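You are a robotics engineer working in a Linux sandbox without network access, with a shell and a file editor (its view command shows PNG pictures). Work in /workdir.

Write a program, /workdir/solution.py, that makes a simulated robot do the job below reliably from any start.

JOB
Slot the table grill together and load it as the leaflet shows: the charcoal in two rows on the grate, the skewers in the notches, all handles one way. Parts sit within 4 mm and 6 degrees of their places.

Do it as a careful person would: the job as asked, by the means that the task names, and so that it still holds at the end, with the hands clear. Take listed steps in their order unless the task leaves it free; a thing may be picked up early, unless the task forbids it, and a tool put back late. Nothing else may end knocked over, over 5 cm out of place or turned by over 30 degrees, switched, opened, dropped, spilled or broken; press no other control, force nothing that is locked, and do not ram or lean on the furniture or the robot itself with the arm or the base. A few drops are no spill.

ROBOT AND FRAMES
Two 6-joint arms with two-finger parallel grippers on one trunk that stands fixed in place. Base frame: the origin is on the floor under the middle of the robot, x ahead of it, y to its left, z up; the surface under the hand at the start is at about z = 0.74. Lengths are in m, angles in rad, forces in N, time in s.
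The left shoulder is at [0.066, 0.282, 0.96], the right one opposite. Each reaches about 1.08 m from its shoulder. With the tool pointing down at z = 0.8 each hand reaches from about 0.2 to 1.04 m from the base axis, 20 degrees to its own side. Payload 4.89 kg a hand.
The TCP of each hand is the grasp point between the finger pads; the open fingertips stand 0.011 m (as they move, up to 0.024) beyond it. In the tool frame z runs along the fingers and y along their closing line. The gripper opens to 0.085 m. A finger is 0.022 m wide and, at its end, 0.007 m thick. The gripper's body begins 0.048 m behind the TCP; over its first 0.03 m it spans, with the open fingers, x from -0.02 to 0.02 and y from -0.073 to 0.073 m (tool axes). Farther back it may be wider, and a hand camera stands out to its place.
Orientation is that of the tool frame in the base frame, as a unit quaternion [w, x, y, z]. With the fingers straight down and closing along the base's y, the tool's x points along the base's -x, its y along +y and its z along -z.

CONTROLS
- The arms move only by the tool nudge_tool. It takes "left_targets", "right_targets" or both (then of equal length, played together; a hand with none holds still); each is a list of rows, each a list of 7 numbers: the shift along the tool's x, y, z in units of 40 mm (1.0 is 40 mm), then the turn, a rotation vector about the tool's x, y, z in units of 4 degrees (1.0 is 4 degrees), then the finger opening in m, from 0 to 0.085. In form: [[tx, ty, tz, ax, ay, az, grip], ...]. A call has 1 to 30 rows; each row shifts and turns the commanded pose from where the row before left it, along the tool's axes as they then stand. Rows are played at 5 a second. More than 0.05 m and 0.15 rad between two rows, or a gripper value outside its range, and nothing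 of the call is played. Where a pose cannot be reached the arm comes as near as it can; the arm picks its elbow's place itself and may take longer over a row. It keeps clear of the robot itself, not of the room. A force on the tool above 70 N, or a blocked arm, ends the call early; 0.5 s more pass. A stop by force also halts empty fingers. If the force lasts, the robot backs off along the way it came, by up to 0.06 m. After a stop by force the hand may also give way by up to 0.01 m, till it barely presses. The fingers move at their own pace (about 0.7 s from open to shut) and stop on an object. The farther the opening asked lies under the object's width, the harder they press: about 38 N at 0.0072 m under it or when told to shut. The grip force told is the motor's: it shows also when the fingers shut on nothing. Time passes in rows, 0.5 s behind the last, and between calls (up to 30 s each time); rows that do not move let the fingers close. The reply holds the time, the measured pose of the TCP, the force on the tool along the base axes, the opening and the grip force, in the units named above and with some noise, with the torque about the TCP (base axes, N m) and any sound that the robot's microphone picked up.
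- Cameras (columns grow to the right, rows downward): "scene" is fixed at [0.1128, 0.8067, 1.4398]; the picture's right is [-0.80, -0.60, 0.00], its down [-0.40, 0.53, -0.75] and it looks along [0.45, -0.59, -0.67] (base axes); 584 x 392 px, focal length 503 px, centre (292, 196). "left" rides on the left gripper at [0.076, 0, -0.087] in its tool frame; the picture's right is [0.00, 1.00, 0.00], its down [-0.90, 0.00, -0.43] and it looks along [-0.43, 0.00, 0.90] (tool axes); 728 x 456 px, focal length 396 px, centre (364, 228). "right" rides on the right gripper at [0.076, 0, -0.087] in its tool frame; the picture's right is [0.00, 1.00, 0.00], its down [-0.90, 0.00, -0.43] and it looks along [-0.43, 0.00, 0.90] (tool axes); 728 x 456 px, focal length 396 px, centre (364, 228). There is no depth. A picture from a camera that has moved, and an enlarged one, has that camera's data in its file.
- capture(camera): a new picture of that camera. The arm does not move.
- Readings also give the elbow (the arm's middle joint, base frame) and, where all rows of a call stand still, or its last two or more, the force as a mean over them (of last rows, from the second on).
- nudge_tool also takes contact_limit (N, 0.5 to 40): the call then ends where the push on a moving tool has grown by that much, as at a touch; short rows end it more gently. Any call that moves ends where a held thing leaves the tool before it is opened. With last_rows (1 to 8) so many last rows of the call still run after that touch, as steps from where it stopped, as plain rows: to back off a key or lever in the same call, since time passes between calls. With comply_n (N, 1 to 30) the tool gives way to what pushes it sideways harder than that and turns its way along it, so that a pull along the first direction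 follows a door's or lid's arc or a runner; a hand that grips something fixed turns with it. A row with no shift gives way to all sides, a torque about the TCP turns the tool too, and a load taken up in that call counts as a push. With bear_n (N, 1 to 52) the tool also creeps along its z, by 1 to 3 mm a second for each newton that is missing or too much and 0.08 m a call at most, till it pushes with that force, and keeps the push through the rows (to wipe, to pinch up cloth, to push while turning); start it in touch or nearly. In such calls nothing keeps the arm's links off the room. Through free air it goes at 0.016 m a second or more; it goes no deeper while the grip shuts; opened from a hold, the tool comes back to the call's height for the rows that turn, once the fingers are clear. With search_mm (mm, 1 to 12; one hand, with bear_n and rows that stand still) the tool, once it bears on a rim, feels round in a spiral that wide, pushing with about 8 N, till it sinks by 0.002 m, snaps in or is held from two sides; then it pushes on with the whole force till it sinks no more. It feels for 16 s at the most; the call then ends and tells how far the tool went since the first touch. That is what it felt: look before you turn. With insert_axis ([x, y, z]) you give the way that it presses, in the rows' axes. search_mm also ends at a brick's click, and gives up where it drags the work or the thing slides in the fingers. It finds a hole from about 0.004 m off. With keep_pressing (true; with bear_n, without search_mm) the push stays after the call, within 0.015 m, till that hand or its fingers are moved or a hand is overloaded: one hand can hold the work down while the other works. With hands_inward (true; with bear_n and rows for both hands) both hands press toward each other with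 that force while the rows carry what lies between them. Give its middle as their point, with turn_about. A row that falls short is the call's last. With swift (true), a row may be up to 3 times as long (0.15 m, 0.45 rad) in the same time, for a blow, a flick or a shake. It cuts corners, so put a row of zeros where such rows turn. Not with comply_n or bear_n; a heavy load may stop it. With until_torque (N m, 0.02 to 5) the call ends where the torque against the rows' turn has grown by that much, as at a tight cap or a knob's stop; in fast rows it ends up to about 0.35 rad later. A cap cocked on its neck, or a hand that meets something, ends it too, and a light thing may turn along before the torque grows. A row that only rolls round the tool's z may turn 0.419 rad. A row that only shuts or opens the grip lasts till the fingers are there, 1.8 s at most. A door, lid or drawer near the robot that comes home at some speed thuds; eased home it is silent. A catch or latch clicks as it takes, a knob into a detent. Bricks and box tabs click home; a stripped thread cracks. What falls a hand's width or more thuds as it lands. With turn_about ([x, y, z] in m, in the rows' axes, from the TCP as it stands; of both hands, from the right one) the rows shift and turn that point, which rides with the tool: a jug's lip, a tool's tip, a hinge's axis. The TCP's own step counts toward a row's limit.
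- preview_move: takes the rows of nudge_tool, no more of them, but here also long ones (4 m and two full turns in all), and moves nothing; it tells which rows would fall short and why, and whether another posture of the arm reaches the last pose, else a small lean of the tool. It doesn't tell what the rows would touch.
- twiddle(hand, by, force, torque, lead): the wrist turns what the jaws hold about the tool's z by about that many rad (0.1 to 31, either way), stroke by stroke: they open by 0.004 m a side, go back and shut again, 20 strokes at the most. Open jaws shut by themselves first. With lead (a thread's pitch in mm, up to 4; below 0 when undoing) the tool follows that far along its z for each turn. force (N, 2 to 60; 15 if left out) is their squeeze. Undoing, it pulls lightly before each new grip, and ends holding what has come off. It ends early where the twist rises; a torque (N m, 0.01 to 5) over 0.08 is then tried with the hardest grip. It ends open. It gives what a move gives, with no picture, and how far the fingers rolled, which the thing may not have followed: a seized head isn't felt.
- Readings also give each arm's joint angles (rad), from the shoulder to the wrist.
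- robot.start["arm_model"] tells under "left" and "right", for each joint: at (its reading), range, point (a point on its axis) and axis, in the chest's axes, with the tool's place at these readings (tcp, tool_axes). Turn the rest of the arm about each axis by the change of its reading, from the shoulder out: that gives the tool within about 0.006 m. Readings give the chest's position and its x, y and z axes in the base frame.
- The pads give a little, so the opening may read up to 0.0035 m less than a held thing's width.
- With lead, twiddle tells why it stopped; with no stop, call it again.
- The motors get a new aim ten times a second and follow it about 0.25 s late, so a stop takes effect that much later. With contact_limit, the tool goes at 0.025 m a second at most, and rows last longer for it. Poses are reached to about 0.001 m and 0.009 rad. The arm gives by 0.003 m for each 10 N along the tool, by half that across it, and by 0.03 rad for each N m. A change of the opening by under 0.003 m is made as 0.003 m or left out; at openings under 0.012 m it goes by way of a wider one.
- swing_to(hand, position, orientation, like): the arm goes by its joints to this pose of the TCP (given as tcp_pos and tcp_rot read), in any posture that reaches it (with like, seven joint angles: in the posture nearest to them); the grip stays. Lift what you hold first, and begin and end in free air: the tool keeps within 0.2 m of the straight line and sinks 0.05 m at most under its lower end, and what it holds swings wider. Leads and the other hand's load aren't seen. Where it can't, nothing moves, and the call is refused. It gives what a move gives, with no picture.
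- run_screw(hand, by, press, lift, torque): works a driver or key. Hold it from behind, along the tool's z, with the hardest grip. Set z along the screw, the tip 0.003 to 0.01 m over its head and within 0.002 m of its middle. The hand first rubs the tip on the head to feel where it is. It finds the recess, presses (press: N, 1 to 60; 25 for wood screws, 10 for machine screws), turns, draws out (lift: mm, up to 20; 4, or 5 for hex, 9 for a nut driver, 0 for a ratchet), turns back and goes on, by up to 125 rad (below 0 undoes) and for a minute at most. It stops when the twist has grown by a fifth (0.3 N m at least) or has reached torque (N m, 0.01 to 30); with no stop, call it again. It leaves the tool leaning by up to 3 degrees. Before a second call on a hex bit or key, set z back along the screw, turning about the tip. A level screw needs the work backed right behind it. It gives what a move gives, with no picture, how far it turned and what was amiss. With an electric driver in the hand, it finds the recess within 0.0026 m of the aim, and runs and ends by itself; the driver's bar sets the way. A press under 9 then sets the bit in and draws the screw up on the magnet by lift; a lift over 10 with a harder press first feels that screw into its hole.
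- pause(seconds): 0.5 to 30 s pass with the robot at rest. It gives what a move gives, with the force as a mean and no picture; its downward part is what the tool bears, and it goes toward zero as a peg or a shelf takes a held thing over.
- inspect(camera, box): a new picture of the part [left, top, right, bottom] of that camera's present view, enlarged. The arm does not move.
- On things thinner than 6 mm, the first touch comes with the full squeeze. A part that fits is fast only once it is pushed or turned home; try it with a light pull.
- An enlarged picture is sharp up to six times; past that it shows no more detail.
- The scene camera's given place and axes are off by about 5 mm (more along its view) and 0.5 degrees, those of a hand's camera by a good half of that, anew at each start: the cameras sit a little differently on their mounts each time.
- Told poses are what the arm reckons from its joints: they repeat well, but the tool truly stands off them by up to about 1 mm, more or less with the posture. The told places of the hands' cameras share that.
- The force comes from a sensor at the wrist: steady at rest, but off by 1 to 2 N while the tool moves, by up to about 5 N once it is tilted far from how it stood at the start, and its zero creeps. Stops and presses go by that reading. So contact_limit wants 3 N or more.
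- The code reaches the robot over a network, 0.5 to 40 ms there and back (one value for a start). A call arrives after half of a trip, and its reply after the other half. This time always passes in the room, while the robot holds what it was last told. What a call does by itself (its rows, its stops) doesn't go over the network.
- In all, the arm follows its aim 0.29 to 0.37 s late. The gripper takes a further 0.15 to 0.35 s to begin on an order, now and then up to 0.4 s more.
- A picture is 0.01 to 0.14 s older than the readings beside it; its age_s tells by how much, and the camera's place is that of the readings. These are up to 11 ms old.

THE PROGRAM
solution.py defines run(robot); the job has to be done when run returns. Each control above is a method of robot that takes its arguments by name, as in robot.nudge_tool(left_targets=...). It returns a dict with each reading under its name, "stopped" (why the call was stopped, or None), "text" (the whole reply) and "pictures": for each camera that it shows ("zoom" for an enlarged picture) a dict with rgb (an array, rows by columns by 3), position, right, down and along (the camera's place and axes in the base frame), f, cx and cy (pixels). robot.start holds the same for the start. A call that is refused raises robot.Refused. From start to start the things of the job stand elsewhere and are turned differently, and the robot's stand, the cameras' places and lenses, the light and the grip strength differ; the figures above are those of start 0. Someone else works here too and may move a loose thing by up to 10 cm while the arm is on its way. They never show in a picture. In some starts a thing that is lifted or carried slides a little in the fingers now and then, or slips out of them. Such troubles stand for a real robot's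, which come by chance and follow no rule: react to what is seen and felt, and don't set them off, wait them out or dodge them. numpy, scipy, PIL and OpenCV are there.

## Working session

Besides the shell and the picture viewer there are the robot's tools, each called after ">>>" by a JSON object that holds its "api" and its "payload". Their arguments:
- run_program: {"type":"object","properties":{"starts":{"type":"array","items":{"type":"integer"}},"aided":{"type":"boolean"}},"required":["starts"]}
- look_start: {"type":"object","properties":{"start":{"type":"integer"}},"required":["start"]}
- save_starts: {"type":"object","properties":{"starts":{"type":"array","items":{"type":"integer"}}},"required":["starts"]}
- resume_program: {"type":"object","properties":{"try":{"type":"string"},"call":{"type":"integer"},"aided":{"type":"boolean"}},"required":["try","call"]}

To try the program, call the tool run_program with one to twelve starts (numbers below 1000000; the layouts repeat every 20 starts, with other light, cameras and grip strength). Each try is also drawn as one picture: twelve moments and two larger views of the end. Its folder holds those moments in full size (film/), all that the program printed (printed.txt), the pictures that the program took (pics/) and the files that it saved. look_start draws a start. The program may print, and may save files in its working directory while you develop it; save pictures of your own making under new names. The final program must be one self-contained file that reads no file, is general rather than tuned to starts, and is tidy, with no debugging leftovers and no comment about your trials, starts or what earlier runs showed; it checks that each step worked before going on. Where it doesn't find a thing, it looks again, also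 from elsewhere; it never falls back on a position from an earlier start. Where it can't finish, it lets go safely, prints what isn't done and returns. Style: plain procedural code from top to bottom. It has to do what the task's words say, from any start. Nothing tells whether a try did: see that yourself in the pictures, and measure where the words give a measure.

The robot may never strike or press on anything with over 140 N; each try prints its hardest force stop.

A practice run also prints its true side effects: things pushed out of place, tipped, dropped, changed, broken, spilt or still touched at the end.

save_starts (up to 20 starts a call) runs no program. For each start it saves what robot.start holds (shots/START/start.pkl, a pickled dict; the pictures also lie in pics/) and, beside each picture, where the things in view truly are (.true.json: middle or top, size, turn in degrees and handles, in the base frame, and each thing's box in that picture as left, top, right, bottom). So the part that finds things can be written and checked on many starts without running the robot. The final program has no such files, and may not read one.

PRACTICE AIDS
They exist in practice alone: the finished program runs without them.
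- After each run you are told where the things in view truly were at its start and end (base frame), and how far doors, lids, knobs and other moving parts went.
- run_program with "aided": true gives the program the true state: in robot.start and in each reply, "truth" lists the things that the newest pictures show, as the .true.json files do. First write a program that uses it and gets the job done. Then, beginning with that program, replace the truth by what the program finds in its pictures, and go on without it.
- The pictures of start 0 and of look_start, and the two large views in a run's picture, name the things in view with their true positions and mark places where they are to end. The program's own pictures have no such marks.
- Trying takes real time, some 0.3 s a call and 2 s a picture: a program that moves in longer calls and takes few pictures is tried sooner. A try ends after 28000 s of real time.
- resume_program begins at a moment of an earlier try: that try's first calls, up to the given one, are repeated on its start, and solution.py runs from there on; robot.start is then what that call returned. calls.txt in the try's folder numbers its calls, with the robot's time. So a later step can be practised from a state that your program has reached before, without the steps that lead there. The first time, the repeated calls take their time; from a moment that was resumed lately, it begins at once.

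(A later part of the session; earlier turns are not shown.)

```bash
cd /workdir && cat src/60_looking.py src/70_handling.py
```

```text
# ---------------------------------------------------------------- looking round

COUNTS = {"end plate": 2, "ash pan": 1, "grate": 1, "cube": 8, "side plate": 2, "skewer": 6}
TURNS = {"end plate": 2, "ash pan": 2, "grate": 2, "cube": 4, "side plate": 2, "skewer": 1}
MIDDLES = {"end plate": (0, 0, 42.5), "ash pan": (0, 0, 10), "grate": (0, 0, 23), "cube": (0, 0, 12.5),
           "side plate": (0, 0, 37.5), "skewer": (-24, 0, 0)}


def middle_of(kind, place):
    """The frame in the middle of a part."""
    return place @ pose(np.array(MIDDLES[kind]) * MM)


def misfit(kind, place, goal):
    """How far a part is from its goal, as a share of what is allowed. The angle keeps a margin for misreading."""
    turned = yaw_of(place) - yaw_of(goal)
    goal = goal @ upright(0, 0, 0, turned - wrap(turned, 2 * math.pi / TURNS[kind]))
    distance, angle = gap_between(middle_of(kind, place), middle_of(kind, goal))
    return max(distance / 0.004, angle / (4.5 * DEG))


def take_picture(job):
    hand = job["hand"]
    shot = job["robot"].capture(camera=hand)["pictures"][hand]
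    told = pose(shot["position"])
    told[:3, :3] = Rotation.from_matrix(np.stack([shot["right"], shot["down"], shot["along"]], 1)).as_matrix()
    return dict(rgb=np.ascontiguousarray(shot["rgb"], np.uint8), f=shot["f"], camera=told @ job["mount"][hand],
                centre=np.array([shot["cx"], shot["cy"]]) - 0.5,
                gripper=(gripper_shape(job["reading"][hand + "_width"]), tool_of(job)))


def look_from(job, tool, point):
    """A picture from this tool pose, leaned about the point looked at where the arm needs it."""
    travel(job, leaned_in(job["hand"], tool, point), WIDE)
    return take_picture(job)


def hand_for(job, point):
    """The working hand, unless the point lies well on the other one's side."""
    if SIDES[job["hand"]] * point[1] > -0.15:
        return job["hand"]
    return "left" if point[1] > 0 else "right"


def grill_bodies(job):
    parts = [("base", np.eye(4)), *job["placed"].values()]
    return [(SHAPES[kind], job["base"] @ place) for kind, place in parts]


def likely_leads(job, kind):
    """The best sightings of a kind, no more than are still loose."""
    loose = COUNTS[kind] - sum(other == kind for other, _ in job["placed"].values())
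    return [lead for lead in job["leads"] if lead["kind"] == kind][:loose]


def bodies_besides(job, part):
    """Everything known to be there, except this part."""
    return grill_bodies(job) + [(SHAPES[kind], lead["pose"]) for kind in COUNTS for lead in likely_leads(job, kind)
                                if kind != part["kind"] or not clash(lead, part)]


def over_grill(job, point, margin=0.0):
    return (abs(carry(inverse(job["base"]), point)[:2]) < np.array([0.075, 0.135]) + margin).all()


def forget(job, part):
    job["leads"] = [lead for lead in job["leads"] if lead["kind"] != part["kind"] or not clash(lead, part)]


def note_parts(job, picture, kind, centre=None):
    """Add the loose parts of a kind that the picture shows: by their colour, and round a centre."""
    guesses = guesses_by_colour(picture, kind) if "width" in LOOKS[kind] else []
    if centre is not None and kind in ("end plate", "side plate"):
        guesses += guesses_round(centre, kind, 130, 0)
    elif centre is not None and kind == "ash pan":
        guesses += guesses_round(centre, kind, 200, 100)
    found = spot(picture, kind, [guess for guess in guesses if not over_grill(job, guess[:3, 3], -0.01)])
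    job["leads"] = best_apart(job["leads"] + [part for part in found if not over_grill(job, part["pose"][:3, 3])])


def survey(job, hand, shift=0.0):
    """Pictures of this hand's half of the table."""
    take_hand(job, hand)
    ahead = np.array([0.40, 0.52, 0.64, 0.76]) + shift
    spots = [(x, SIDES[hand] * 0.42) for x in ahead] + [(x, SIDES[hand] * (0.12 - shift)) for x in ahead[::-1]]
    return [look_from(job, tool_down(x, y, 1.06), (x, y, TABLE)) for x, y in spots]


def find_base(job):
    """Survey the table till the base is seen; gives the pictures."""
    for shift in (0.0, -0.06):
        pictures = [picture for hand in ("right", "left") for picture in survey(job, hand, shift)]
        found = best_apart([part for view in pictures for part in spot(view, "base", guesses_by_colour(view, "base"))])
        if found:
            job["base"] = found[0]["pose"]
            return pictures
    raise RuntimeError("the grill base is nowhere to be seen")


def note_survey(job, pictures, kinds):
    """Add what the pictures show. The steel parts are sought round the rack that holds the green plates."""
    for coloured in (True, False):
        for picture, kind in itertools.product(pictures, kinds):
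            if coloured == ("width" in LOOKS[kind]):
                note_parts(job, picture, kind, None if coloured else job["rack"])
        if job["rack"] is None and likely_leads(job, "end plate"):
            job["rack"] = likely_leads(job, "end plate")[0]["pose"]


def calibrate(job, hand):
    """Find how the hand's camera truly sits, and where the base is, from views of the bare base."""
    take_hand(job, hand)
    shape, guess, views = SHAPES["base"], job["base"], []
    for x, y, z, yaw in ((0, -60, 140, 90), (0, -35, 280, 90), (10, 0, 220, 0), (0, 35, 280, -90), (0, 60, 140, -90)):
        picture = look_from(job, guess @ tool_down(x * MM, y * MM, z * MM, yaw * DEG), guess[:3, 3])
        place, share = match([picture], shape, guess, (15, 15, 7, 1, 1, 3))
        if share > LOOKS["base"]["trust"]:
            views.append((picture, place))
    prior = np.array([3 * MM] * 3 + [0.4 * DEG] * 3 + [20 * MM, 20 * MM, 4 * DEG])
    corners = np.array(list(itertools.product((-75, 75), (-135, 135), (10, 26)))) * MM

    def scenes_of(values):
        return [(picture, picture["camera"] @ pose(values[:3], values[3:6]), shape,
                 guess @ upright(*values[6:8], 0, values[8]), [picture["gripper"]]) for picture, _ in views]

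    def misses(values):
        gaps = [project(picture, carry(place, corners), camera) - project(picture, carry(seen, corners))
                for (picture, camera, _, place, _), (_, seen) in zip(scenes_of(values), views)]
        return np.append(gaps, values / prior)

    if len(views) < 3:
        return False
    values = least_squares(misses, np.zeros(9), loss="soft_l1", x_scale=prior).x
    values, share = fit_edges(scenes_of, values, prior, (4, 3, 2, 2))
    if share < LOOKS["base"]["trust"]:
        return False
    job["mount"][hand] = job["mount"][hand] @ pose(values[:3], values[3:6])
    job["base"] = scenes_of(values)[0][3]
    return True


def track_base(job, pictures, extra=(), least=0.0):
    """Follow the base, should it have shifted by the least distance or more. Extra bodies may hide it, too."""
    for spread, trust in (((3, 3, 0, 0, 0, 1), 0.45), ((30, 30, 0, 0, 0, 10), 0.52), ((110, 110, 0, 0, 0, 30), 0.58)):
        place, share = match(pictures, SHAPES["base"], job["base"], spread, grill_bodies(job)[1:] + list(extra))
        if share > trust:
            if gap_between(place, job["base"])[0] >= least:
                job["base"] = place
            return


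def sight(job, pictures, kind, guess, spread):
    """The part that the pictures show within the spread round a guess: a dict of kind, pose and rating."""
    bodies = bodies_besides(job, dict(kind=kind, pose=guess))
    place, rating = match(pictures, SHAPES[kind], guess, spread, bodies, middle_of(kind, guess))
    if kind == "skewer" or not over_grill(job, middle_of(kind, place)[:3, 3]):
        rating *= max(core_share(picture, kind, place, LOOKS[kind]["colour"]) for picture in pictures)
    elif kind == "cube":
        # Everything on the grill is dark; a cube's top is plain where the grate is striped.
        rating = (rating + np.mean([core_share(picture, kind, place, "plain") for picture in pictures])) / 2
    part = dict(kind=kind, pose=place, rating=rating, pictures=pictures)
    if any(other == kind and misfit(kind, place, job["base"] @ spot) < 1 for other, spot in job["placed"].values()):
        part["rating"] = 0.0
    return part


def sight_skewer(job, pictures, guess):
    """The skewer near a guess. It may point either way, slope, and lie on something; its handle is wooden."""
    def merit(part):
        return part["rating"] + 0.1 * core_share(pictures[-1], "skewer", part["pose"] @ pose((-0.102, 0, 0)), "wood")

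    x, y, z = guess[:3, 3]
    guesses = [upright(x, y, max(z, TABLE + 0.022), yaw_of(guess) + flip) @ pose(turn=(0, slope * DEG, 0))
               for flip in (0, math.pi) for slope in (0, 16, -16)]
    rough = max((sight(job, pictures, "skewer", place, (15, 12, 14, 0, 9, 7)) for place in guesses), key=merit)
    return sight(job, pictures, "skewer", rough["pose"], (5, 3, 5, 0, 3, 2))


def views_of(job, lead):
    """Pictures of a lead from above: two for a part on the grill, and two for a skewer, with both its ends in view."""
    x, y, z = point = middle_of(lead["kind"], lead["pose"])[:3, 3]
    take_hand(job, hand_for(job, point))
    if lead["kind"] != "skewer":
        asides = (-0.05, 0.05) if over_grill(job, point) else (0,)
        return [look_from(job, tool_down(x - 0.015, y + aside, z + 0.21), point) for aside in asides]
    across = upright(*lead["pose"][:3, 3], wrap(yaw_of(lead["pose"]) + math.pi / 2, math.pi))
    return [look_from(job, across @ tool_down(ahead, 0, 0.19), point) for ahead in (-0.05, 0.05)]


def look_at(job, lead):
    """Look at a lead and renew the leads of its kind; gives the part if it is still there."""
    kind, pictures = lead["kind"], views_of(job, lead)
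    forget(job, lead)
    if kind == "skewer":
        part = sight_skewer(job, pictures, lead["pose"])
    else:
        part = sight(job, pictures, kind, lead["pose"], LOOKS[kind]["near"])
    if kind == "cube":
        job["leads"] = [other for other in job["leads"]
                        if other["kind"] != kind or over_grill(job, other["pose"][:3, 3])
                        or core_share(pictures[0], kind, other["pose"], None) < 1]
    found = part["rating"] > LOOKS[kind]["trust"]
    for picture in pictures:
        note_parts(job, picture, kind, None if found else lead["pose"])
    if not found:
        return None
    forget(job, part)
    job["leads"] = best_apart(job["leads"] + [part])
    return part


def note_fallen_cubes(job, pictures):
    """Add the cubes that lean on something or lie on the base: each dark place is tried in its nearest views."""
    points, bodies = grid_at(22)[::10, ::10], grill_bodies(job)
    seen, dark = (np.array([colour_at(picture, colour, points).ravel() for picture in pictures]).T
                  for colour in (None, "dark"))
    for point, sights, hits in zip(points.reshape(-1, 3), seen, dark):
        if hits.sum() <= max(1, sights.sum() / 2) or over_grill(job, point, (-0.025, -0.01)):
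            continue
        views = sorted(itertools.compress(pictures, hits), key=lambda view: math.dist(view["camera"][:3, 3], point))[:3]
        for yaw in (0, 45 * DEG):
            guess = upright(*point[:2], TABLE + 7 * MM, yaw)
            spread, pivot = (11, 11, 3, 25, 25, 23), middle_of("cube", guess)
            place, share = match(views, SHAPES["cube"], guess, spread, bodies, pivot)
            rating = share * core_share(views[0], "cube", place, "dark")
            if rating > LOOKS["cube"]["trust"]:
                job["leads"] = best_apart(job["leads"] + [dict(kind="cube", pose=place, rating=rating)])


def search(job, kind, thorough):
    """Look for parts of a kind: round the place where one was last seen, or all over the table."""
    last = job["last seen"].get(kind)
    if thorough or last is None:
        hands = (job["hand"], "left" if job["hand"] == "right" else "right")
        pictures = [picture for hand in hands for picture in survey(job, hand, 0.06 - 0.06 * thorough)]
        note_survey(job, pictures, [kind])
        if kind == "cube":
            note_fallen_cubes(job, pictures)
        return
    x, y = last[:2, 3]
    take_hand(job, hand_for(job, (x, y)))
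    for ahead in (-0.09, 0.03, 0.11):
        spot_x = float(np.clip(x + ahead, 0.3, job["base"][0, 3] + 0.12))
        note_parts(job, look_from(job, tool_down(spot_x, y, 1.02), (spot_x, y, TABLE)), kind, last)


# ---------------------------------------------------------------- picking and placing

# How a part is handled (mm, degrees, N). spots: where the fingertips go on it and the tool's heading, best first;
# width: between the pads; open, shut, release: the openings to come with (usual, narrow), to hold and to let go;
# hover: the height over its place at which it is clear of the grill; push: the force that ends its way down.
GRIPS = {
    "end plate": dict(spots=[(0, 0, 60, 90)], width=3, open=(22, 14), shut=0, release=22, hover=40, push=10),
    "ash pan": dict(spots=[(-41.5, y, 7, 90) for y in (0, -25, 25)],
                    width=3, open=(20, 14), shut=0, release=14, hover=25, push=5),
    "grate": dict(spots=[(0, y, 12, 90) for y in (0, -20, 20)],
                  width=72, open=(85,), shut=0, release=85, hover=30, push=6),
    "cube": dict(spots=[(0, 0, 13, 0), (0, 0, 17, 0), (0, 0, 13, 90), (-4, 0, 17, 0), (4, 0, 17, 0)],
                 width=25, open=(40, 31), shut=0, release=28, hover=32, push=4),
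    "side plate": dict(spots=[(0, 0, 50, 90)], width=3, open=(22, 14), shut=0, release=22, hover=80, push=18),
    "skewer": dict(spots=[(x, 0, -9, 0) for x in (-98, -90, -110)],
                   width=13, open=(24, 18), shut=7.5, release=22, hover=32, push=4),
}
BACK_OFF = pose((0, 0, -0.055))


def clearance(tool, opening, balls):
    """The least gap between the gripper and the balls (mm); below zero where they overlap."""
    boxes = np.vstack([gripper_shape(opening)["boxes"], CAMERA_BOX])
    points = carry(inverse(tool), balls[:, :3])[:, None]
    gaps = np.maximum(boxes[..., 0] - points, points - boxes[..., 1]).max(2).min(1) - balls[:, 3]
    return gaps.min(initial=0.1) / MM


def balls_near(bodies, point):
    balls = np.vstack([np.c_[carry(place, shape["skin"][:, :3]), shape["skin"][:, 3]] for shape, place in bodies])
    return balls[np.linalg.norm(balls[:, :2] - point[:2], axis=1) < 0.22]


def release_pose(kind, goal, hold, balls):
    """Where a part is let go so that the fingers push nothing, and by how many mm they are raised for that.

    A cube is tipped for half of that height, so that its lower edge stays close over the grate.
    """
    tipping = 0.5 if kind == "cube" else 0.0
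    for lift, side in itertools.product(range(9), (1, -1)):
        edge = goal @ upright(0, 0, 0, yaw_of(hold)) @ pose((0, side * 0.0125, 0))
        tipped = edge @ pose(turn=(-side * tipping * lift / 40, 0, 0)) @ inverse(edge) @ goal
        last = shifted(tipped, ((1 - tipping) * lift - 1) * MM * UP)
        if all(clearance(last @ hold, (GRIPS[kind][state] + 2) * MM, balls) > 0.5 for state in ("width", "release")):
            break
    return last, lift


def choose_hold(job, part, place):
    """The cheapest way to hold the part both where it is and where it goes: cost, hand, pose, hold, opening."""
    kind, grip, goal = part["kind"], GRIPS[part["kind"]], job["base"] @ place
    here = balls_near(bodies_besides(job, part), part["pose"][:3, 3])
    there = balls_near(grill_bodies(job), goal[:3, 3])
    openings = np.array(grip["open"][-1:] if job["blocked"] else grip["open"]) * MM
    best = dict(cost=math.inf)
    choices = itertools.product((0, 12, -12, 24, -24), enumerate(grip["spots"]), (0, 180))
    for lean, (rank, (x, y, z, yaw)), flip in choices:
        hold = (tool_down(x * MM, y * MM, (z + 0.1 * abs(lean)) * MM, (yaw + flip) * DEG, lean * DEG)
                @ pose((0, 0, -fingertip(grip["width"] * MM))))
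        drop = goal @ hold
        least = 1.5 * rank + 0.2 * abs(lean) + abs(yaw_of(drop))
        if least < best["cost"]:
            least += 1.5 * release_pose(kind, goal, hold, there)[1]
        for turn, hand in itertools.product(range(TURNS[kind]), SIDES):
            start = part["pose"] @ upright(0, 0, 0, turn * 2 * math.pi / TURNS[kind])
            grasp = start @ hold
            cost = least + abs(yaw_of(grasp)) + 4 * (hand != job["hand"])
            cost += 15 * sum(np.dot(gap_between(grasp, tried), (1 / 0.005, 1 / 0.1)) < 1 for tried in job["blocked"])
            tools = grasp, grasp @ BACK_OFF, drop, shifted(drop, (0, 0, grip["hover"] * MM))
            if cost > best["cost"] or not all(reachable(hand, tool) for tool in tools):
                continue
            for narrow, opening in enumerate(openings):
                total = cost + 3 * narrow + 3 * max(0, 2 - clearance(grasp, opening, here))
                if total < best["cost"]:
                    best = dict(cost=total, kind=kind, hand=hand, start=start, hold=hold, opening=float(opening))
    return best


def find(job, kind, place):
    """A loose part of this kind, freshly looked at; the one easiest to take goes first."""
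    def merit(lead):
        return choose_hold(job, lead, place)["cost"] + 20 * max(0, 0.8 - lead["rating"]) - 400 * lead["pose"][2, 3]

    for thorough in range(4):
        for _ in range(10):
            leads = likely_leads(job, kind)
            if not leads:
                break
            part = look_at(job, min(leads, key=merit))
            if part:
                job["last seen"][kind] = part["pose"]
                return part
        if thorough < 3:
            search(job, kind, thorough)
    return None


def holding(job):
    """Whether the fingers still stand as far apart as the held part is wide. A lost part is sought below the hand."""
    held = job["held"]
    if held:
        kind, width = held["kind"], GRIPS[held["kind"]]["width"]
        if abs(job["reading"][job["hand"] + "_width"] / MM - width) > 1.8 + 0.04 * width:
            last = tool_of(job) @ held["pose"]
            below = upright(*last[:2, 3], TABLE + LOOKS[kind]["foot"] * MM, yaw_of(last))
            job["leads"].insert(0, dict(kind=kind, pose=below, rating=1.0))
            job["last seen"][kind], job["held"] = below, None
    return bool(job["held"])


def let_go(job, opening):
    """Open the fingers and draw them straight out."""
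    set_opening(job, opening)
    job["held"] = None
    move(job, [tool_of(job) @ pose((0, 0, -0.035))], step=0.012, rest=0)


def between_pads(step):
    """What flat pads leave of a held part's step in the tool frame: it can slide along them and tip."""
    return pose(step[:3, 3] * (1, 0, 1), turn_of(step) * (0, 1, 0))


def pick(job, part, place):
    """Grip and lift the part; tells whether it is in the hand."""
    kind, grip, shape, way = part["kind"], GRIPS[part["kind"]], SHAPES[part["kind"]], choose_hold(job, part, place)
    if way["cost"] == math.inf:
        forget(job, part)
        return False
    take_hand(job, way["hand"])
    if not travel(job, way["start"] @ way["hold"] @ BACK_OFF, way["opening"]):
        job["blocked"].append(way["start"] @ way["hold"])
        return False
    picture, bodies = take_picture(job), bodies_besides(job, part)
    spread = np.array(LOOKS[kind]["near"]) * (0.7, 0.7, 1.5, 1, 1, 0.7)
    start, _ = match([picture] + part["pictures"], shape, way["start"], spread, bodies, middle_of(kind, way["start"]))
    share = match([picture], shape, start, (2, 2, 1, 0, 0, 1), bodies, middle_of(kind, start))[1]
    moved = np.linalg.norm((middle_of(kind, start) - middle_of(kind, way["start"]))[:2, 3])
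    if share < 0.8 * LOOKS[kind]["trust"] or moved > 0.005:
        return False

    grasp = start @ way["hold"]
    low = shifted(grasp, (0, 0, max(0, TABLE + 0.0015 - carry(grasp, (0, 0, fingertip(0)))[2])))
    free = move(job, [low @ pose((0, 0, -0.036))], step=0.01, rest=0, contact_limit=5)
    if not (free and move(job, [low], step=0.004, contact_limit=5)):
        # Where something stays in the fingers' way, a shallower grip has to do.
        if gap_between(tool_of(job), low)[0] > min(0.004 + 0.002 * len(job["blocked"]), 0.008):
            job["blocked"].append(grasp)
            move(job, [tool_of(job) @ BACK_OFF], step=0.015)
            return False
        move(job, [tool_of(job) @ pose((0, 0, -0.001))])
    set_opening(job, grip["shut"] * MM)
    forget(job, part)
    taken = between_pads(inverse(tool_of(job)) @ grasp) @ inverse(way["hold"])
    job["held"] = dict(kind=kind, grasp=tool_of(job), opening=way["opening"], taken=taken, pose=taken)
    if holding(job):
        top = leaned_in(job["hand"], shifted(low, (0, 0, CRUISE - low[2, 3])))
        if move(job, [shifted(low, (0, 0, 0.04))], step=0.015, rest=0) and holding(job):
            move(job, [top], step=0.025, rest=2)
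    if not holding(job):
        let_go(job, way["opening"])
    return bool(job["held"])


def measure_hold(job, picture):
    """Renew the held part's pose in the hand; gives how far it has tipped since it was taken."""
    held, tool = job["held"], tool_of(job)
    kind, shape, pads = held["kind"], SHAPES[held["kind"]], tool @ pose((0, 0, 0.012))
    place, share = match([picture], shape, tool @ held["pose"], (1.5, 2.5, 1.5, 0.3, 1, 0.6), pivot=pads)
    if "plate" not in kind:
        place = tool @ held["pose"]
    share += 0.06
    for tip in (0, 15, 30, 45, 60, 75) if kind == "skewer" else (0,):
        slide = pose((0, 0, 0.003), (0, tip * DEG * np.sign(held["taken"][1, 1]), 0))
        guess = pads @ slide @ inverse(pads) @ tool @ held["taken"]
        spread = (6 if "plate" in kind else 1.5, 2.5, 7, 0.3, 0 if kind == "cube" else 9, 0.6)
        other, rating = match([picture], shape, guess, spread, pivot=pads)
        if rating > share:
            place, share = other, rating
    if share > 0.5:
        held["pose"] = between_pads(inverse(tool) @ place @ inverse(held["taken"])) @ held["taken"]
    return gap_between(held["pose"], held["taken"])[1]


def lay_back(job):
    """Set the held part down where it came from. A drooping skewer is swung down about its point."""
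    held = job["held"]
    droop = gap_between(held["pose"], held["taken"])[1] if held["kind"] == "skewer" else 0.0
    ahead = (held["grasp"] @ held["taken"])[:3, 0]

    def swung(share, height=0.0):
        swing = 0.176 * (ahead * (1 - math.cos(share * droop)) + UP * math.sin(share * droop))
        return shifted(held["grasp"], swing + share * height * UP)

    if travel(job, leaned_in(job["hand"], swung(1, 0.04))) and holding(job):
        move(job, [swung(1)], step=0.004, contact_limit=6)
        if droop > 10 * DEG:
            early = (tool_of(job) - swung(1))[2, 3] + 0.002
            move(job, [swung(share, early) for share in np.linspace(1, 0, 8)], step=0.004, contact_limit=6)
    let_go(job, held["opening"])
    job["leads"] = best_apart(job["leads"] + [dict(kind=held["kind"], pose=held["grasp"] @ held["taken"], rating=1.0)])


def ways_down(job, goal):
    """Stretches of the held part's way to its goal: its poses, the step and the force that ends the stretch."""
    kind, grip = job["held"]["kind"], GRIPS[job["held"]["kind"]]
    push = grip["push"]
    if kind != "end plate":
        last, _ = release_pose(kind, goal, inverse(job["held"]["pose"]), balls_near(grill_bodies(job), goal[:3, 3]))
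        above = [shifted(last, height * MM * UP) for height in (grip["hover"] - 7, 10)]
        return [(above, 0.005, push), ([last], 0.002, push)]

    # The channel is barely longer than the plate: one corner goes in first, finds its end block, and the other follows.
    def tipped(y, z, angle):
        return goal @ pose((0, y * MM, z * MM), (angle * DEG, 0, 0)) @ pose((0, 0.065, 0))

    return [([tipped(-61.5, 24, 6)], 0.015, None), ([tipped(-61.5, 7.5, 6)], 0.003, push),
            ([tipped(-66.2, 7.5, 6), tipped(-66.7, 7, 0)], 0.002, 2 * push), ([tipped(-66.2, -1, 0)], 0.002, push)]


def come_over(job, ready):
    """Bring the held part over its place. The pan and the grate pass between the end plates by feel."""
    kind = job["held"]["kind"]
    if kind not in ("ash pan", "grate"):
        return travel(job, leaned_in(job["hand"], ready))
    return (travel(job, leaned_in(job["hand"], shifted(ready, 0.065 * UP))) and holding(job)
            and move(job, [ready], step=0.005, rest=2, contact_limit=GRIPS[kind]["push"]))


def put(job, place):
    """Lower the held part into its place and let go. What does not go in is laid back."""
    held = job["held"]
    kind, grip = held["kind"], GRIPS[held["kind"]]
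    if kind == "skewer" and measure_hold(job, take_picture(job)) > 30 * DEG:
        lay_back(job)
        return
    # An end plate is measured just short of the grill, where it stands out against the table.
    hover = pose((-0.045 * (kind == "end plate"), 0, grip["hover"] * MM))
    for _ in range(3):
        ready = job["base"] @ hover @ place @ inverse(held["pose"])
        if not (come_over(job, ready) and holding(job)):
            break
        picture = take_picture(job)
        if measure_hold(job, picture) > 35 * DEG:
            break
        if kind != "skewer":
            least = 0.005 if kind in ("ash pan", "grate") else 0.0
            track_base(job, [picture], [(SHAPES[kind], tool_of(job) @ held["pose"])], least)
        if gap_between(job["base"] @ hover @ place @ inverse(held["pose"]), ready)[0] > 0.012:
            continue
        goal = job["base"] @ place
        for poses, step, push in ways_down(job, goal):
            limit = dict(contact_limit=push) if push else {}
            if not move(job, [stage @ inverse(held["pose"]) for stage in poses], step=step, rest=0, **limit):
                break
        if not holding(job) or (tool_of(job) @ held["pose"])[2, 3] - goal[2, 3] < 0.010:
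            let_go(job, grip["release"] * MM)
            return
        move(job, [shifted(tool_of(job), (0, 0, ready[2, 3] - tool_of(job)[2, 3]))], step=0.01)
    if holding(job):
        lay_back(job)
```

```bash
cd /workdir && cat src/80_job.py src/30_fitting.py
```

```text
# ---------------------------------------------------------------- the job

# The leaflet's steps: each part and its place on the base (x away from the robot, y along the grill).
STEPS = [(kind, upright(x * MM, y * MM, z * MM, yaw * DEG)) for kind, x, y, z, yaw in (
    [("end plate", 0, y, 10, -90) for y in (-112, 112)]
    + [("ash pan", 0, 0, 10, 0), ("grate", 0, 0, 14, 0)]
    + [("cube", x, y, 36, 0) for x in (18, -18) for y in (-64.3, 64.3, -21.5, 21.5)]
    + [("side plate", x, 0, 30, 0) for x in (50, -50)]
    + [("skewer", 0, y, 95, 0) for y in (90, 54, 18, -18, -54, -90)])]


def steps_left(job):
    return [number for number in range(len(STEPS)) if number not in job["placed"]]


def sight_on_grill(job, pictures, kind, place):
    """The part that the pictures show at or near a place on the grill, if any."""
    best, bar = None, LOOKS[kind]["trust"]
    for scale in (0.3, 1, 2.5):
        part = sight(job, pictures, kind, job["base"] @ place, np.array(LOOKS[kind]["placed"]) * scale)
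        if part["rating"] > bar:
            best, bar = part, part["rating"] + 0.08
        if bar > LOOKS[kind]["trust"] + 0.2:
            break
    return best


def check_step(job, number, allowed):
    """Look at the grill from two sides and note whether the step is done. A part that sits wrongly becomes a lead.

    Cubes and skewers lie loose, so those placed before are checked again, and a lost one is sought among them.
    """
    kind, place = STEPS[number]
    x, y, z = middle_of(kind, place)[:3, 3]
    views = [tool_down(x - 0.02, y / 2 + aside * SIDES[job["hand"]], max(z + 0.18, 0.22)) for aside in (-0.05, 0.05)]
    pictures = [look_from(job, job["base"] @ view, carry(job["base"], (x, y, z))) for view in views]
    track_base(job, pictures, [(SHAPES[kind], job["base"] @ place)])
    job["leads"] = [lead for lead in job["leads"] if not over_grill(job, lead["pose"][:3, 3])]
    others = [other for other, step in enumerate(STEPS) if step[0] == kind in ("cube", "skewer") and other != number]
    for other in [number] + others:
        due = job["placed"].pop(other, None) or other == number
        if due or number not in job["placed"]:
            part = sight_on_grill(job, pictures[::-1], *STEPS[other])
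            limit = allowed if other == number else 1.0
            if part and due and misfit(kind, part["pose"], job["base"] @ STEPS[other][1]) < limit:
                job["placed"][other] = STEPS[other]
            elif part:
                job["leads"] = best_apart([dict(part, rating=1.0)] + job["leads"])


def do_step(job, number):
    """Bring a part to its place, with fresh tries where it slips or sits wrongly."""
    kind, place = STEPS[number]
    job["blocked"], allowed = [], 0.8
    for _ in range(10):
        part = find(job, kind, place)
        if part and pick(job, part, place):
            put(job, place)
        elif part and not over_grill(job, middle_of(kind, part["pose"])[:3, 3]):
            continue
        check_step(job, number, allowed)
        if number in job["placed"]:
            return
        if not (part or likely_leads(job, kind)):
            raise RuntimeError(f"no loose {kind} is to be seen")
        allowed = min(1.0, allowed + 0.1)
    raise RuntimeError(f"the {kind} does not get into its place")


def build_grill(job):
    """Find the base and the parts, then work through the leaflet, always at its first step that is not done."""
    park(job)
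    pictures = find_base(job)
    for hand in ("right", "left"):
        if not (calibrate(job, hand) or calibrate(job, hand)):
            raise RuntimeError(f"the {hand} camera does not make out the base")
    note_survey(job, pictures, COUNTS)
    for _ in range(len(STEPS) + 10):
        do_step(job, steps_left(job)[0])
        if not steps_left(job):
            return
    raise RuntimeError("the parts do not stay in their places")


def run(robot):
    job = {"robot": robot, "reading": robot.start, "hand": "left", "opening": dict.fromkeys(SIDES, WIDE),
           "mount": dict.fromkeys(SIDES, np.eye(4)), "base": None, "rack": None, "leads": [], "last seen": {},
           "placed": {}, "blocked": [], "held": None}
    try:
        build_grill(job)
        print("The grill is put together and loaded.")
    except Exception as trouble:
        left = collections.Counter(STEPS[number][0] for number in steps_left(job))
        print(f"Stopped: {trouble}. Not in place:", ", ".join(f"{count} x {kind}" for kind, count in left.items()))
    try:
        if holding(job):
            lay_back(job)
        park(job)
    except (RuntimeError, robot.Refused) as trouble:
        print(f"The hand is not parked: {trouble}")


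# ---------------------------------------------------------------- matching shapes with pictures

EDGE_CONTRAST = 0.035
HEADINGS = 8
RECENT = []


def project(picture, points, camera=None):
    """Pixel places of points given in the base frame."""
    seen = carry(inverse(picture["camera"] if camera is None else camera), points)
    return seen[..., :2] / np.maximum(seen[..., 2:], 0.01) * picture["f"] + picture["centre"]


def hidden(points, eye, bodies):
    """Which points one of the bodies (pairs of shape and pose) hides from the eye."""
    covered = np.zeros(len(points), bool)
    for shape, place in bodies:
        local = carry(inverse(place), points)
        ray = carry(inverse(place), eye) - local + 1e-9
        limits = shape["boxes"] + np.array([0.3, -0.3]) * MM
        hits = np.sort((limits[None] - local[:, None, :, None]) / ray[:, None, :, None], -1)
        covered |= (np.maximum(hits[..., 0].max(-1), 0) < np.minimum(hits[..., 1].min(-1), 1)).any(1)
    return covered


def visible_edges(picture, shape, place, bodies=(), camera=None):
    """Samples of the edges in view: points in the part's frame, outward normals in the picture, weights."""
    camera = picture["camera"] if camera is None else camera
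    start, end = shape["start"], shape["end"]
    ends = project(picture, carry(place, np.stack([start, end])), camera)
    pixels = np.linalg.norm(ends[1] - ends[0], axis=1)
    counts = np.where(pixels > 3, np.ceil(np.sqrt(np.minimum(pixels, 900)) * np.minimum(1, pixels / 10)), 0).astype(int)
    edge = np.repeat(np.arange(len(counts)), counts)
    share = (np.arange(len(edge)) - (np.cumsum(counts) - counts)[edge] + 1) / (counts[edge] + 1)
    tangent = unit(end - start)[edge]
    points = start[edge] + (end - start)[edge] * share[:, None]
    face_a, face_b, radius = shape["face_a"][edge], shape["face_b"][edge], shape["radius"][edge]

    view = unit(carry(inverse(place), camera[:3, 3]) - points)
    outward = unit(np.cross(tangent, view))
    flank = ~face_a.any(1)
    outward *= np.where(flank, np.sign(radius), np.sign(((face_a + face_b) * outward).sum(1)))[:, None]
    points = points + outward * abs(radius)[:, None]
    facing_a, facing_b = (face_a * view).sum(1) > 0, (face_b * view).sum(1) > 0
    contour = flank | (facing_a != facing_b)
    keep = contour | (facing_a & facing_b & (radius == 0))

    spots = project(picture, carry(place, points), camera)
    along = unit(project(picture, carry(place, points + tangent * 1e-4), camera) - spots)
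    normals = along[:, ::-1] * (-1, 1)
    outside = project(picture, carry(place, points + outward * 1e-4), camera)
    normals *= np.sign(((outside - spots) * normals).sum(1))[:, None]
    keep &= ((spots > 4) & (spots < np.array(picture["rgb"].shape[1::-1]) - 5)).all(1)
    keep[keep] = ~hidden(carry(place, points[keep]), camera[:3, 3], [(shape, place), *bodies])
    return dict(points=points[keep], normals=normals[keep], contour=contour[keep],
                weights=np.where(contour, 1.0, 0.5)[keep])


def derived(picture):
    """The store of images made from a picture. Only the last few pictures keep theirs."""
    if "derived" not in picture:
        picture["derived"] = {}
        RECENT.append(picture)
        if len(RECENT) > 3:
            del RECENT.pop(0)["derived"]
    return picture["derived"]


def edge_maps(picture, reach):
    """For each heading of an edge, how well each pixel has such an edge within reach."""
    maps = derived(picture).setdefault("edges", {})
    if 0 not in maps:
        # On a logarithmic scale, contrast does not hang on the light.
        smooth = cv2.GaussianBlur(np.log(picture["rgb"].astype(np.float32) + 25), (0, 0), 0.9)
        gx, gy = cv2.Sobel(smooth, -1, 1, 0, scale=0.125), cv2.Sobel(smooth, -1, 0, 1, scale=0.125)
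        mean = np.full((1, 3), 1 / 3, np.float32)
        xx, yy, xy = (cv2.transform(product, mean) for product in (gx * gx, gy * gy, gx * gy))
        power = xx + yy + 1e-9
        strength = power / (power + EDGE_CONTRAST ** 2)
        maps[0] = [np.uint8(255 * strength * np.maximum(((xx - yy) * math.cos(angle) + 2 * xy * math.sin(angle))
                                                        / power, 0) ** 2)
                   for angle in np.arange(HEADINGS) * 2 * math.pi / HEADINGS]
    if reach not in maps:
        disc = cv2.getStructuringElement(cv2.MORPH_ELLIPSE, (reach + 1 | 1,) * 2)
        maps[reach] = np.stack([cv2.blur(cv2.dilate(layer, disc), (reach + 1 | 1,) * 2) for layer in maps[0]])
    return maps[reach]


def moved_poses(frame, steps):
    """The poses that steps (shift and rotation vector, in the frame's axes) lead to from a frame."""
    moves = np.tile(np.eye(4), (len(steps), 1, 1))
    moves[:, :3, :3] = Rotation.from_rotvec(steps[:, 3:]).as_matrix()
    moves[:, :3, 3] = steps[:, :3]
    return frame @ moves


def edge_scorer(picture, shape, guess, pivot, bodies):
    """Two functions of steps from the guess: where the shape's edges then lie, and how well they meet the picture's."""
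    samples = visible_edges(picture, shape, guess, [*bodies, picture["gripper"]])
    if len(samples["points"]) < 6:
        return None
    chosen = np.random.default_rng(0).permutation(len(samples["points"]))[:200]
    points = np.c_[carry(inverse(pivot), carry(guess, samples["points"][chosen])), np.ones(len(chosen))]
    weights = (samples["weights"][chosen] / samples["weights"][chosen].sum() / 255).astype(np.float32)
    heading = np.arctan2(samples["normals"][chosen, 1], samples["normals"][chosen, 0])
    layer = np.round(heading / math.pi * HEADINGS).astype(np.int32) % HEADINGS
    lens = np.array([[picture["f"], 0, picture["centre"][0] + 0.5, 0], [0, picture["f"], picture["centre"][1] + 0.5, 0],
                     [0, 0, 1, 0]]) @ inverse(picture["camera"])
    rows, columns = picture["rgb"].shape[:2]

    def spots(steps):
        seen = (lens @ moved_poses(pivot, steps)).astype(np.float32) @ points.T.astype(np.float32)
        return seen[:, :2] / np.maximum(seen[:, 2:], 0.01)

    def score(steps, reach):
        maps, scores = edge_maps(picture, reach), []
        for first in range(0, len(steps), 500):
            at = spots(steps[first:first + 500])
            column, row = at[:, 0].clip(0, columns - 1).astype(np.int32), at[:, 1].clip(0, rows - 1).astype(np.int32)
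            scores.append(maps.take((layer * rows + row) * columns + column) @ weights)
        return np.concatenate(scores)

    return spots, score


def rough_poses(pictures, shape, guess, spread, pivot, bodies, count):
    """The steps from the guess, within the spread, at which the shape's edges meet the pictures' best."""
    scorers = list(filter(None, (edge_scorer(picture, shape, guess, pivot, bodies) for picture in pictures)))
    if not scorers:
        return []
    probe = np.concatenate([spots(np.vstack([np.zeros(6), np.eye(6) * 1e-3])) for spots, _ in scorers], 2)
    pixel = 1e-3 / np.maximum(np.linalg.norm(probe[1:] - probe[0], axis=1).mean(1), 1e-3)
    random = np.random.default_rng(1)
    reach = next((r for r in (2, 4, 8) if np.maximum(spread / pixel / r * 2, 1).prod() < 8000), 16)
    amount = int(np.clip(2 * np.maximum(spread / pixel / reach * 2, 1).prod(), 500, 20000))
    steps = np.vstack([np.zeros(6), random.uniform(-1, 1, (amount, 6)) * spread])
    while True:
        order = steps[np.argsort(-sum(score(steps, reach) for _, score in scorers))[:300]]
        leaders = []
        while len(order) and len(leaders) < 4 * count + 8:
            leaders.append(order[0])
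            order = order[(abs(order - order[0]) / pixel).max(1) > max(reach, 2)]
        if reach == 1:
            return leaders[:count]
        steps = np.repeat(leaders, 100, 0)
        jitter = random.normal(size=steps.shape) * np.minimum(pixel * reach * 0.6, spread / 2)
        steps = np.vstack([leaders, (steps + jitter).clip(-spread, spread)])
        reach //= 2


def nearest_edges(picture, spots, normals, reach, dark):
    """Offsets along the normals to the picture's edges, and their strengths. Dark marks dark-inside edges."""
    offsets = np.arange(-reach - 3, reach + 3.1, 0.5)
    along = normals[:, ::-1] * (-1, 1)
    profile = 0
    for shift in (-1.5, 0, 1.5):
        at = (spots[:, None] + offsets[:, None] * normals[:, None] + shift * along[:, None]).astype(np.float32)
        profile = profile + cv2.remap(picture["rgb"], at, None, cv2.INTER_CUBIC,
                                      borderMode=cv2.BORDER_REPLICATE).astype(np.float32) / 3
    profile = cv2.GaussianBlur(profile, (7, 1), 1.2)
    slope = np.gradient(profile, 0.5, axis=1)
    steep = np.sqrt((slope ** 2).mean(2))
    contrast = np.sqrt(((slope / (profile + 25)) ** 2).mean(2))
    strength = contrast ** 2 / (contrast ** 2 + EDGE_CONTRAST ** 2)
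    strength[dark[:, None] & (slope.sum(2) < 0)] *= 0.5
    peak = (steep >= np.roll(steep, 1, 1)) & (steep > np.roll(steep, -1, 1)) & (abs(offsets) <= reach)
    merit = peak * strength * np.exp(-(offsets / reach) ** 2)
    best, row = merit.argmax(1).clip(1, len(offsets) - 2), np.arange(len(spots))
    before, top, after = (steep[row, best + k] for k in (-1, 0, 1))
    offset = offsets[best] + (0.25 * (before - after) / np.minimum(before - 2 * top + after, -1e-6)).clip(-0.25, 0.25)
    return offset, strength[row, best] * (merit[row, best] > 0)


def fit_edges(scenes_of, values, prior, reaches=(3, 2, 2)):
    """Adjust values until the shapes lie on the pictures' edges; gives the values and the share that matches.

    scenes_of(values) lists picture, camera pose, shape, pose and hiding bodies; prior is the values' spread.
    """
    values, free, share = np.array(values, float), np.flatnonzero(prior), 0.0
    for reach in reaches:
        marks, weights, total = [], [], []
        for picture, camera, shape, place, bodies in scenes_of(values):
            samples = visible_edges(picture, shape, place, bodies, camera)
            spots, normals = project(picture, carry(place, samples["points"]), camera), samples["normals"]
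            offset, strength = (nearest_edges(picture, spots, normals, reach, samples["contour"] & shape["dark"])
                                if len(spots) else (np.zeros(0), np.zeros(0)))
            marks.append((samples["points"], spots + offset[:, None] * normals, normals))
            weights.append(samples["weights"] * strength)
            total.append(samples["weights"])
        weights, total = np.concatenate(weights), np.concatenate(total)
        if len(total) < 6:
            return values, 0.0

        def misses(trial):
            return np.concatenate([((project(picture, carry(place, points), camera) - goal) * normals).sum(1)
                                   for (picture, camera, _, place, _), (points, goal, normals)
                                   in zip(scenes_of(trial), marks)])

        miss = misses(values)
        slopes = np.stack([(misses(values + 1e-5 * np.eye(len(values))[k]) - miss) / 1e-5 for k in free], 1)
        for _ in range(4):
            trust = weights / (1 + (miss / (0.4 * reach)) ** 2) ** 2
            step = -np.linalg.solve(slopes.T @ (slopes * trust[:, None]) + np.diag(prior[free] ** -2),
                                    slopes.T @ (trust * miss) + values[free] / prior[free] ** 2)
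            values[free] += step
            miss = miss + slopes @ step
        share = (weights * np.exp(-miss ** 2 / 2)).sum() / total.sum()
    return values, share


def match(pictures, shape, guess, spread, bodies=(), pivot=None, count=3):
    """The best pose of a shape near a guess, and the share of its edges that the pictures bear out.

    The spread (mm and degrees) bounds the shifts along and the turns about the axes of the pivot frame.
    """
    pivot = guess if pivot is None else pivot
    spread = np.array(spread) * ([MM] * 3 + [DEG] * 3)
    offset = inverse(pivot) @ guess

    def place_of(step):
        return pivot @ pose(step[:3], step[3:]) @ offset

    def scenes_of(step):
        return [(view, view["camera"], shape, place_of(step), [*bodies, view["gripper"]]) for view in pictures]

    best = guess, 0.0
    for step in rough_poses(pictures, shape, guess, spread, pivot, bodies, count):
        step, share = fit_edges(scenes_of, step, spread / 2)
        if share > best[1]:
            best = place_of(step), share
    return best
```

```bash
cd /workdir && ls runs/032_start445 runs/032_start445/pics | head -40; cat dev/lab2.py; cat dev/inject3.py; cat src/20_shapes.py
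```

```text
runs/032_start445:
calls.txt
film
film.png
log.txt
p001.jpg
p001.pkl
p002.jpg
p002.pkl
p003.jpg
p003.pkl
p004.jpg
p004.pkl
p005.jpg
p005.pkl
p006.jpg
p006.pkl
p007.jpg
p007.pkl
p008.jpg
p008.pkl
p009.jpg
p009.pkl
p010.jpg
p010.pkl
p011.jpg
p011.pkl
p012.jpg
p012.pkl
p013.jpg
p013.pkl
p014.jpg
p014.pkl
p015.jpg
p015.pkl
p016.jpg
p016.pkl
p017.jpg
p017.pkl
p018.jpg
# offline lab for traced runs
import glob,pickle,sys,os,time
for _f in sorted(glob.glob('/workdir/src/*.py')): exec(compile(open(_f).read(),_f,'exec'))
MIDDLES["base"] = (0, 0, 13)
np.set_printoptions(precision=1,suppress=True,linewidth=200)
NAMES={'base':'grill base','end plate':'green end plate','ash pan':'ash pan','grate':'fire grate','cube':'charcoal cube','side plate':'notched side plate','skewer':'beef skewer'}
def P(run,n):
    d=run if '/' in run else '/workdir/runs/'+run
    p=pickle.load(open('%s/p%03d.pkl'%(d,n),'rb')); p['rgb']=np.ascontiguousarray(cv2.imread('%s/p%03d.jpg'%(d,n))[:,:,::-1]); p['n']=n; return p
def nums(run): return sorted(int(os.path.basename(f)[1:4]) for f in glob.glob('/workdir/runs/%s/p[0-9][0-9][0-9].pkl'%run))
def meta(run,n): return pickle.load(open('/workdir/runs/%s/p%03d.pkl'%(run,n),'rb'))
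def draw(p,items=(),im=None,bodies=(),gamma=0.7,r=14):
    im=(255*(p['rgb']/255.)**gamma).astype(np.uint8) if im is None else im
    for shape,place in items:
        s=visible_edges(p,shape,place,list(bodies)+[p['gripper']])
        if not len(s['points']): continue
        uv=project(p,carry(place,s['points'])); off,st=nearest_edges(p,uv,s['normals'],2,s['contour']&shape['dark'])
        for q,o,w in zip(uv,off,st): cv2.circle(im,tuple(np.round(q*16).astype(int)),r,(0,255,0) if w*math.exp(-o*o/2)>0.4 else (255,0,0),-1,cv2.LINE_AA,4)
    return im
def crop(p,im,point,half=80,scale=2):
    u,v=project(p,np.asarray(point)); h=(half,half) if np.isscalar(half) else half
    return cv2.resize(cv2.getRectSubPix(im,(2*h[0],2*h[1]),(float(u),float(v))),None,fx=scale,fy=scale,interpolation=cv2.INTER_CUBIC)
def sheet(ims,cols=2,name='/workdir/tmp/v.png',scale=1,labels=None):
    ims=[cv2.resize(i,None,fx=scale,fy=scale,interpolation=cv2.INTER_AREA) if scale!=1 else i.copy() for i in ims]
    H=max(i.shape[0] for i in ims); W=max(i.shape[1] for i in ims); rows=-(-len(ims)//cols)
    out=np.zeros((rows*H,cols*W,3),np.uint8)
    for k,i in enumerate(ims):
        if labels: cv2.putText(i,str(labels[k]),(4,16),0,0.5,(255,255,0),1,cv2.LINE_AA)
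        out[k//cols*H:k//cols*H+i.shape[0],k%cols*W:k%cols*W+i.shape[1]]=i
    cv2.imwrite(name,out[:,:,::-1])
def truth(p,kind): return [t for t in p['truth'] if t['name']==NAMES[kind]]
def terr(p,kind,X):
    c=middle_of(kind,X)[:3,3]; T=truth(p,kind)
    if not T: return None
    t=min(T,key=lambda t:np.linalg.norm(c-t['centre']))
    return np.r_[(c-t['centre'])/MM,wrap(yaw_of(X)/DEG-t['yaw'],90),t['tilt']] if np.linalg.norm(c-t['centre'])<0.02 else None

# ---- DEV: first hold of pan and grate is believed to be off along the part; stop after the grate
del STEPS[4:]
_pk3, _once = pick, set()
def pick(job, part, place):
    r = _pk3(job, part, place); k = part['kind']
    if r and k in ('ash pan', 'grate') and k not in _once:
        _once.add(k); g = np.random.default_rng(int(job['reading']['clock'] * 10))
        d = g.uniform(15, 45) * g.choice([-1, 1]); h = job['held']
        h['taken'] = h['pose'] = pose((d * MM, 0, 0)) @ h['taken']; _log('  INJECT', k, '%.0f' % d)
    return r


# ---------------------------------------------------------------- shapes
# A shape is a set of edges (for matching with pictures) and of boxes (for hiding and
# touching), written in mm. An edge is: start, end, the normals of its two faces and the
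# radius it is rounded with. The flank of a round bar has no faces and a signed radius.

UP, NONE = np.array([0.0, 0.0, 1.0]), np.zeros(3)


def prism_edges(outline, low, high, radius=0.0, corners=True):
    """Edges of an upright prism over an anticlockwise outline."""
    points = np.array([(x, y, 0.0) for x, y in outline])
    walls = unit(np.cross(np.roll(points, -1, 0) - points, UP))
    edges = []
    for start, end, wall, before in zip(points, np.roll(points, -1, 0), walls, np.roll(walls, 1, 0)):
        for height, face in ((low + radius, -UP), (high - radius, UP)):
            inset = height * UP - radius * wall
            edges.append((start + inset, end + inset, wall, face, radius))
        if corners:
            edges.append((start + low * UP, start + high * UP, wall, before, 0.0))
    return edges


def block_edges(box):
    x0, x1, y0, y1, z0, z1 = box
    return prism_edges([(x0, y0), (x1, y0), (x1, y1), (x0, y1)], z0, z1)


def bar_edges(start, end, radius):
    return [(start, end, NONE, NONE, side * radius) for side in (-1, 1)]


def rounded_outline(half_x, half_y, radius, steps=3):
    outline = []
    for quarter, (sx, sy) in enumerate(((1, 1), (-1, 1), (-1, -1), (1, -1))):
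        for angle in (quarter + np.linspace(0, 1, steps + 1)) * math.pi / 2:
            outline.append((sx * (half_x - radius) + radius * math.cos(angle),
                            sy * (half_y - radius) + radius * math.sin(angle)))
    return outline


def swap_axes(edges, order):
    return [tuple(np.asarray(item)[order] for item in edge[:4]) + edge[4:] for edge in edges]


def make_shape(edges, boxes, dark=False):
    """The shape in m. Its skin is a string of balls (place and radius) along the edges."""
    start, end, face_a, face_b, radius = (np.array(column, float) for column in zip(*edges))
    skin = np.vstack([np.linspace([*first, abs(size)], [*last, abs(size)], 2 + int(np.linalg.norm(last - first) / 6))
                      for first, last, size in zip(start, end, radius)])
    return dict(start=start * MM, end=end * MM, face_a=face_a, face_b=face_b, radius=radius * MM, skin=skin * MM,
                boxes=np.reshape(boxes, (-1, 3, 2)) * MM, dark=dark)


def base_shape():
    edges = prism_edges(rounded_outline(75, 135, 14), 3, 10, radius=2, corners=False)
    boxes = []
    for side in (-1, 1):
        boxes.append((side * 46.25 - 2.25, side * 46.25 + 2.25, -40.5, 40.5, 10, 15))
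        boxes += [(-65.7, 65.7, side * 112 + y, side * 112 + y + 4, 10, 26) for y in (-7.7, 3.7)]
        boxes += [(x, x + 7.3, side * 112 - 7.7, side * 112 + 7.7, 10, 22) for x in (-73, 65.7)]
    edges += [edge for box in boxes for edge in block_edges(box) if edge[3][2] > 0]
    return make_shape(edges, boxes + [(-73, 73, -124, 124, 3.5, 9.5), (-64, 64, -133, 133, 3.5, 9.5)], dark=True)


def plate_shape(half, height, top_cuts, foot_cuts):
    """A standing 3 mm plate. A cut is: place, width, depth, width and depth of its chamfer."""
    def border(cuts, sense):
        line = []
        for place, width, depth, flare, drop in sorted(cuts, reverse=sense < 0):
            flank = [(width / 2 + flare, 0), (width / 2, drop), (width / 2, depth)]
            line += [(place - sense * off, down) for off, down in flank]
            line += [(place + sense * off, down) for off, down in flank[::-1]]
        return [(-sense * half, 0)] + line + [(sense * half, 0)]

    outline = border(foot_cuts, 1) + [(y, height - down) for y, down in border(top_cuts, -1)]
    stops = sorted({-half, half} | {cut[0] + side * cut[1] / 2 for cut in top_cuts + foot_cuts for side in (-1, 1)})
    boxes = []
    for y0, y1 in zip(stops, stops[1:]):
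        low, high = (sum(cut[2] for cut in cuts if y0 < cut[0] < y1) for cuts in (foot_cuts, top_cuts))
        boxes.append((-1.5, 1.5, y0, y1, low, height - (high or 4)))
    return make_shape(swap_axes(prism_edges(outline, -1.5, 1.5), [2, 0, 1]), boxes)


def pan_shape():
    rim = [(x, y, 19) for x, y in rounded_outline(41.4, 98.9, 5, 1)]
    edges = [edge for start, end in zip(rim, rim[1:] + rim[:1]) for edge in bar_edges(start, end, 1)]
    walls = [(x, x + 2, -95, 95, 1, 17.5) for x in (-42.4, 40.4)]
    walls += [(-37, 37, y, y + 2, 1, 17.5) for y in (-99.9, 97.9)]
    return make_shape(edges, walls + [(-40, 40, -97, 97, 0, 3)])


def grate_shape():
    bars = [(x - 3, x + 3, -90.5, 90.5, 19, 22) for x in np.linspace(-33, 33, 8)]
    ends = [(-36, 36, y, y + 3, 0, 46) for y in (-93.5, 90.5)]
    edges = [edge for bar in bars for edge in block_edges(bar) if edge[0][1] != edge[1][1]]
    return make_shape(edges + [edge for end in ends for edge in block_edges(end)], bars + ends, dark=True)


def cube_shape():
    box = (-12, 12, -12, 12, 0.6, 24.7)
    return make_shape(block_edges(box), [box], dark=True)


def skewer_shape():
    """Along x, from the handle to the point, with the middle of the meat at the origin."""
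    bars = [(-124, -79, 6.8), (-75, -41, 1.8), (-27, 27, 11.5), (41, 66, 1.8)]
    edges = [edge for x0, x1, radius in bars for edge in bar_edges((x0, 0, 0), (x1, 0, 0), radius)]
    edges += [((30.5 * end, -4, 0), (30.5 * end, 4, 0), NONE, NONE, 7.8 * end) for end in (-1, 1)]
    ring = [(6.8 * math.cos(angle), 6.8 * math.sin(angle)) for angle in np.arange(8) * math.pi / 4]
    edges += swap_axes(prism_edges(ring, -126.5, -76.5, radius=1, corners=False), [2, 0, 1])
    boxes = [(-125, -78, -4.5, 4.5, -4.5, 4.5), (-77, 78, -1.4, 1.4, -1.4, 1.4), (-34, 34, -8, 8, -8, 8)]
    return make_shape(edges, boxes)


def fingertip(opening):
    """How far the fingertips stand beyond the TCP."""
    return min(24.0, math.sqrt(57.06 ** 2 - (opening / MM / 2 - 5) ** 2) - 32.4) * MM


def gripper_shape(opening):
    """The boxes of the gripper's body and fingers, in the tool frame."""
    half, tip = opening / MM / 2, fingertip(opening) / MM
    links = ((11, half, half + 7, 36, 0), (11, half + 1, half + 14, 42, 5), (15, half + 1, half + 20, 46, 30),
             (20, 12, half + 26, 66, 42), (20, 12, max(half + 32, 62), 100, 56))
    boxes = [(-width, width, *sorted((side * inner, side * outer)), tip - high, tip - low)
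             for width, inner, outer, high, low in links for side in (-1, 1)]
    return dict(boxes=np.reshape(boxes + [(-38, 38, -45, 45, -140, -55)], (-1, 3, 2)) * MM)


CAMERA_BOX = np.array([[(50, 100), (-25, 25), (-125, -70)]]) * MM
SHAPES = {
    "base": base_shape(),
    "end plate": plate_shape(65, 85, [(y, 4, 35, 3, 3.5) for y in (-50, 50)], []),
    "ash pan": pan_shape(),
    "grate": grate_shape(),
    "cube": cube_shape(),
    "side plate": plate_shape(130, 75, [(y, 5.6, 12, 4, 5) for y in range(-90, 91, 36)],
                              [(y, 4, 30, 4, 5) for y in (-112, 112)]),
    "skewer": skewer_shape(),
}
```

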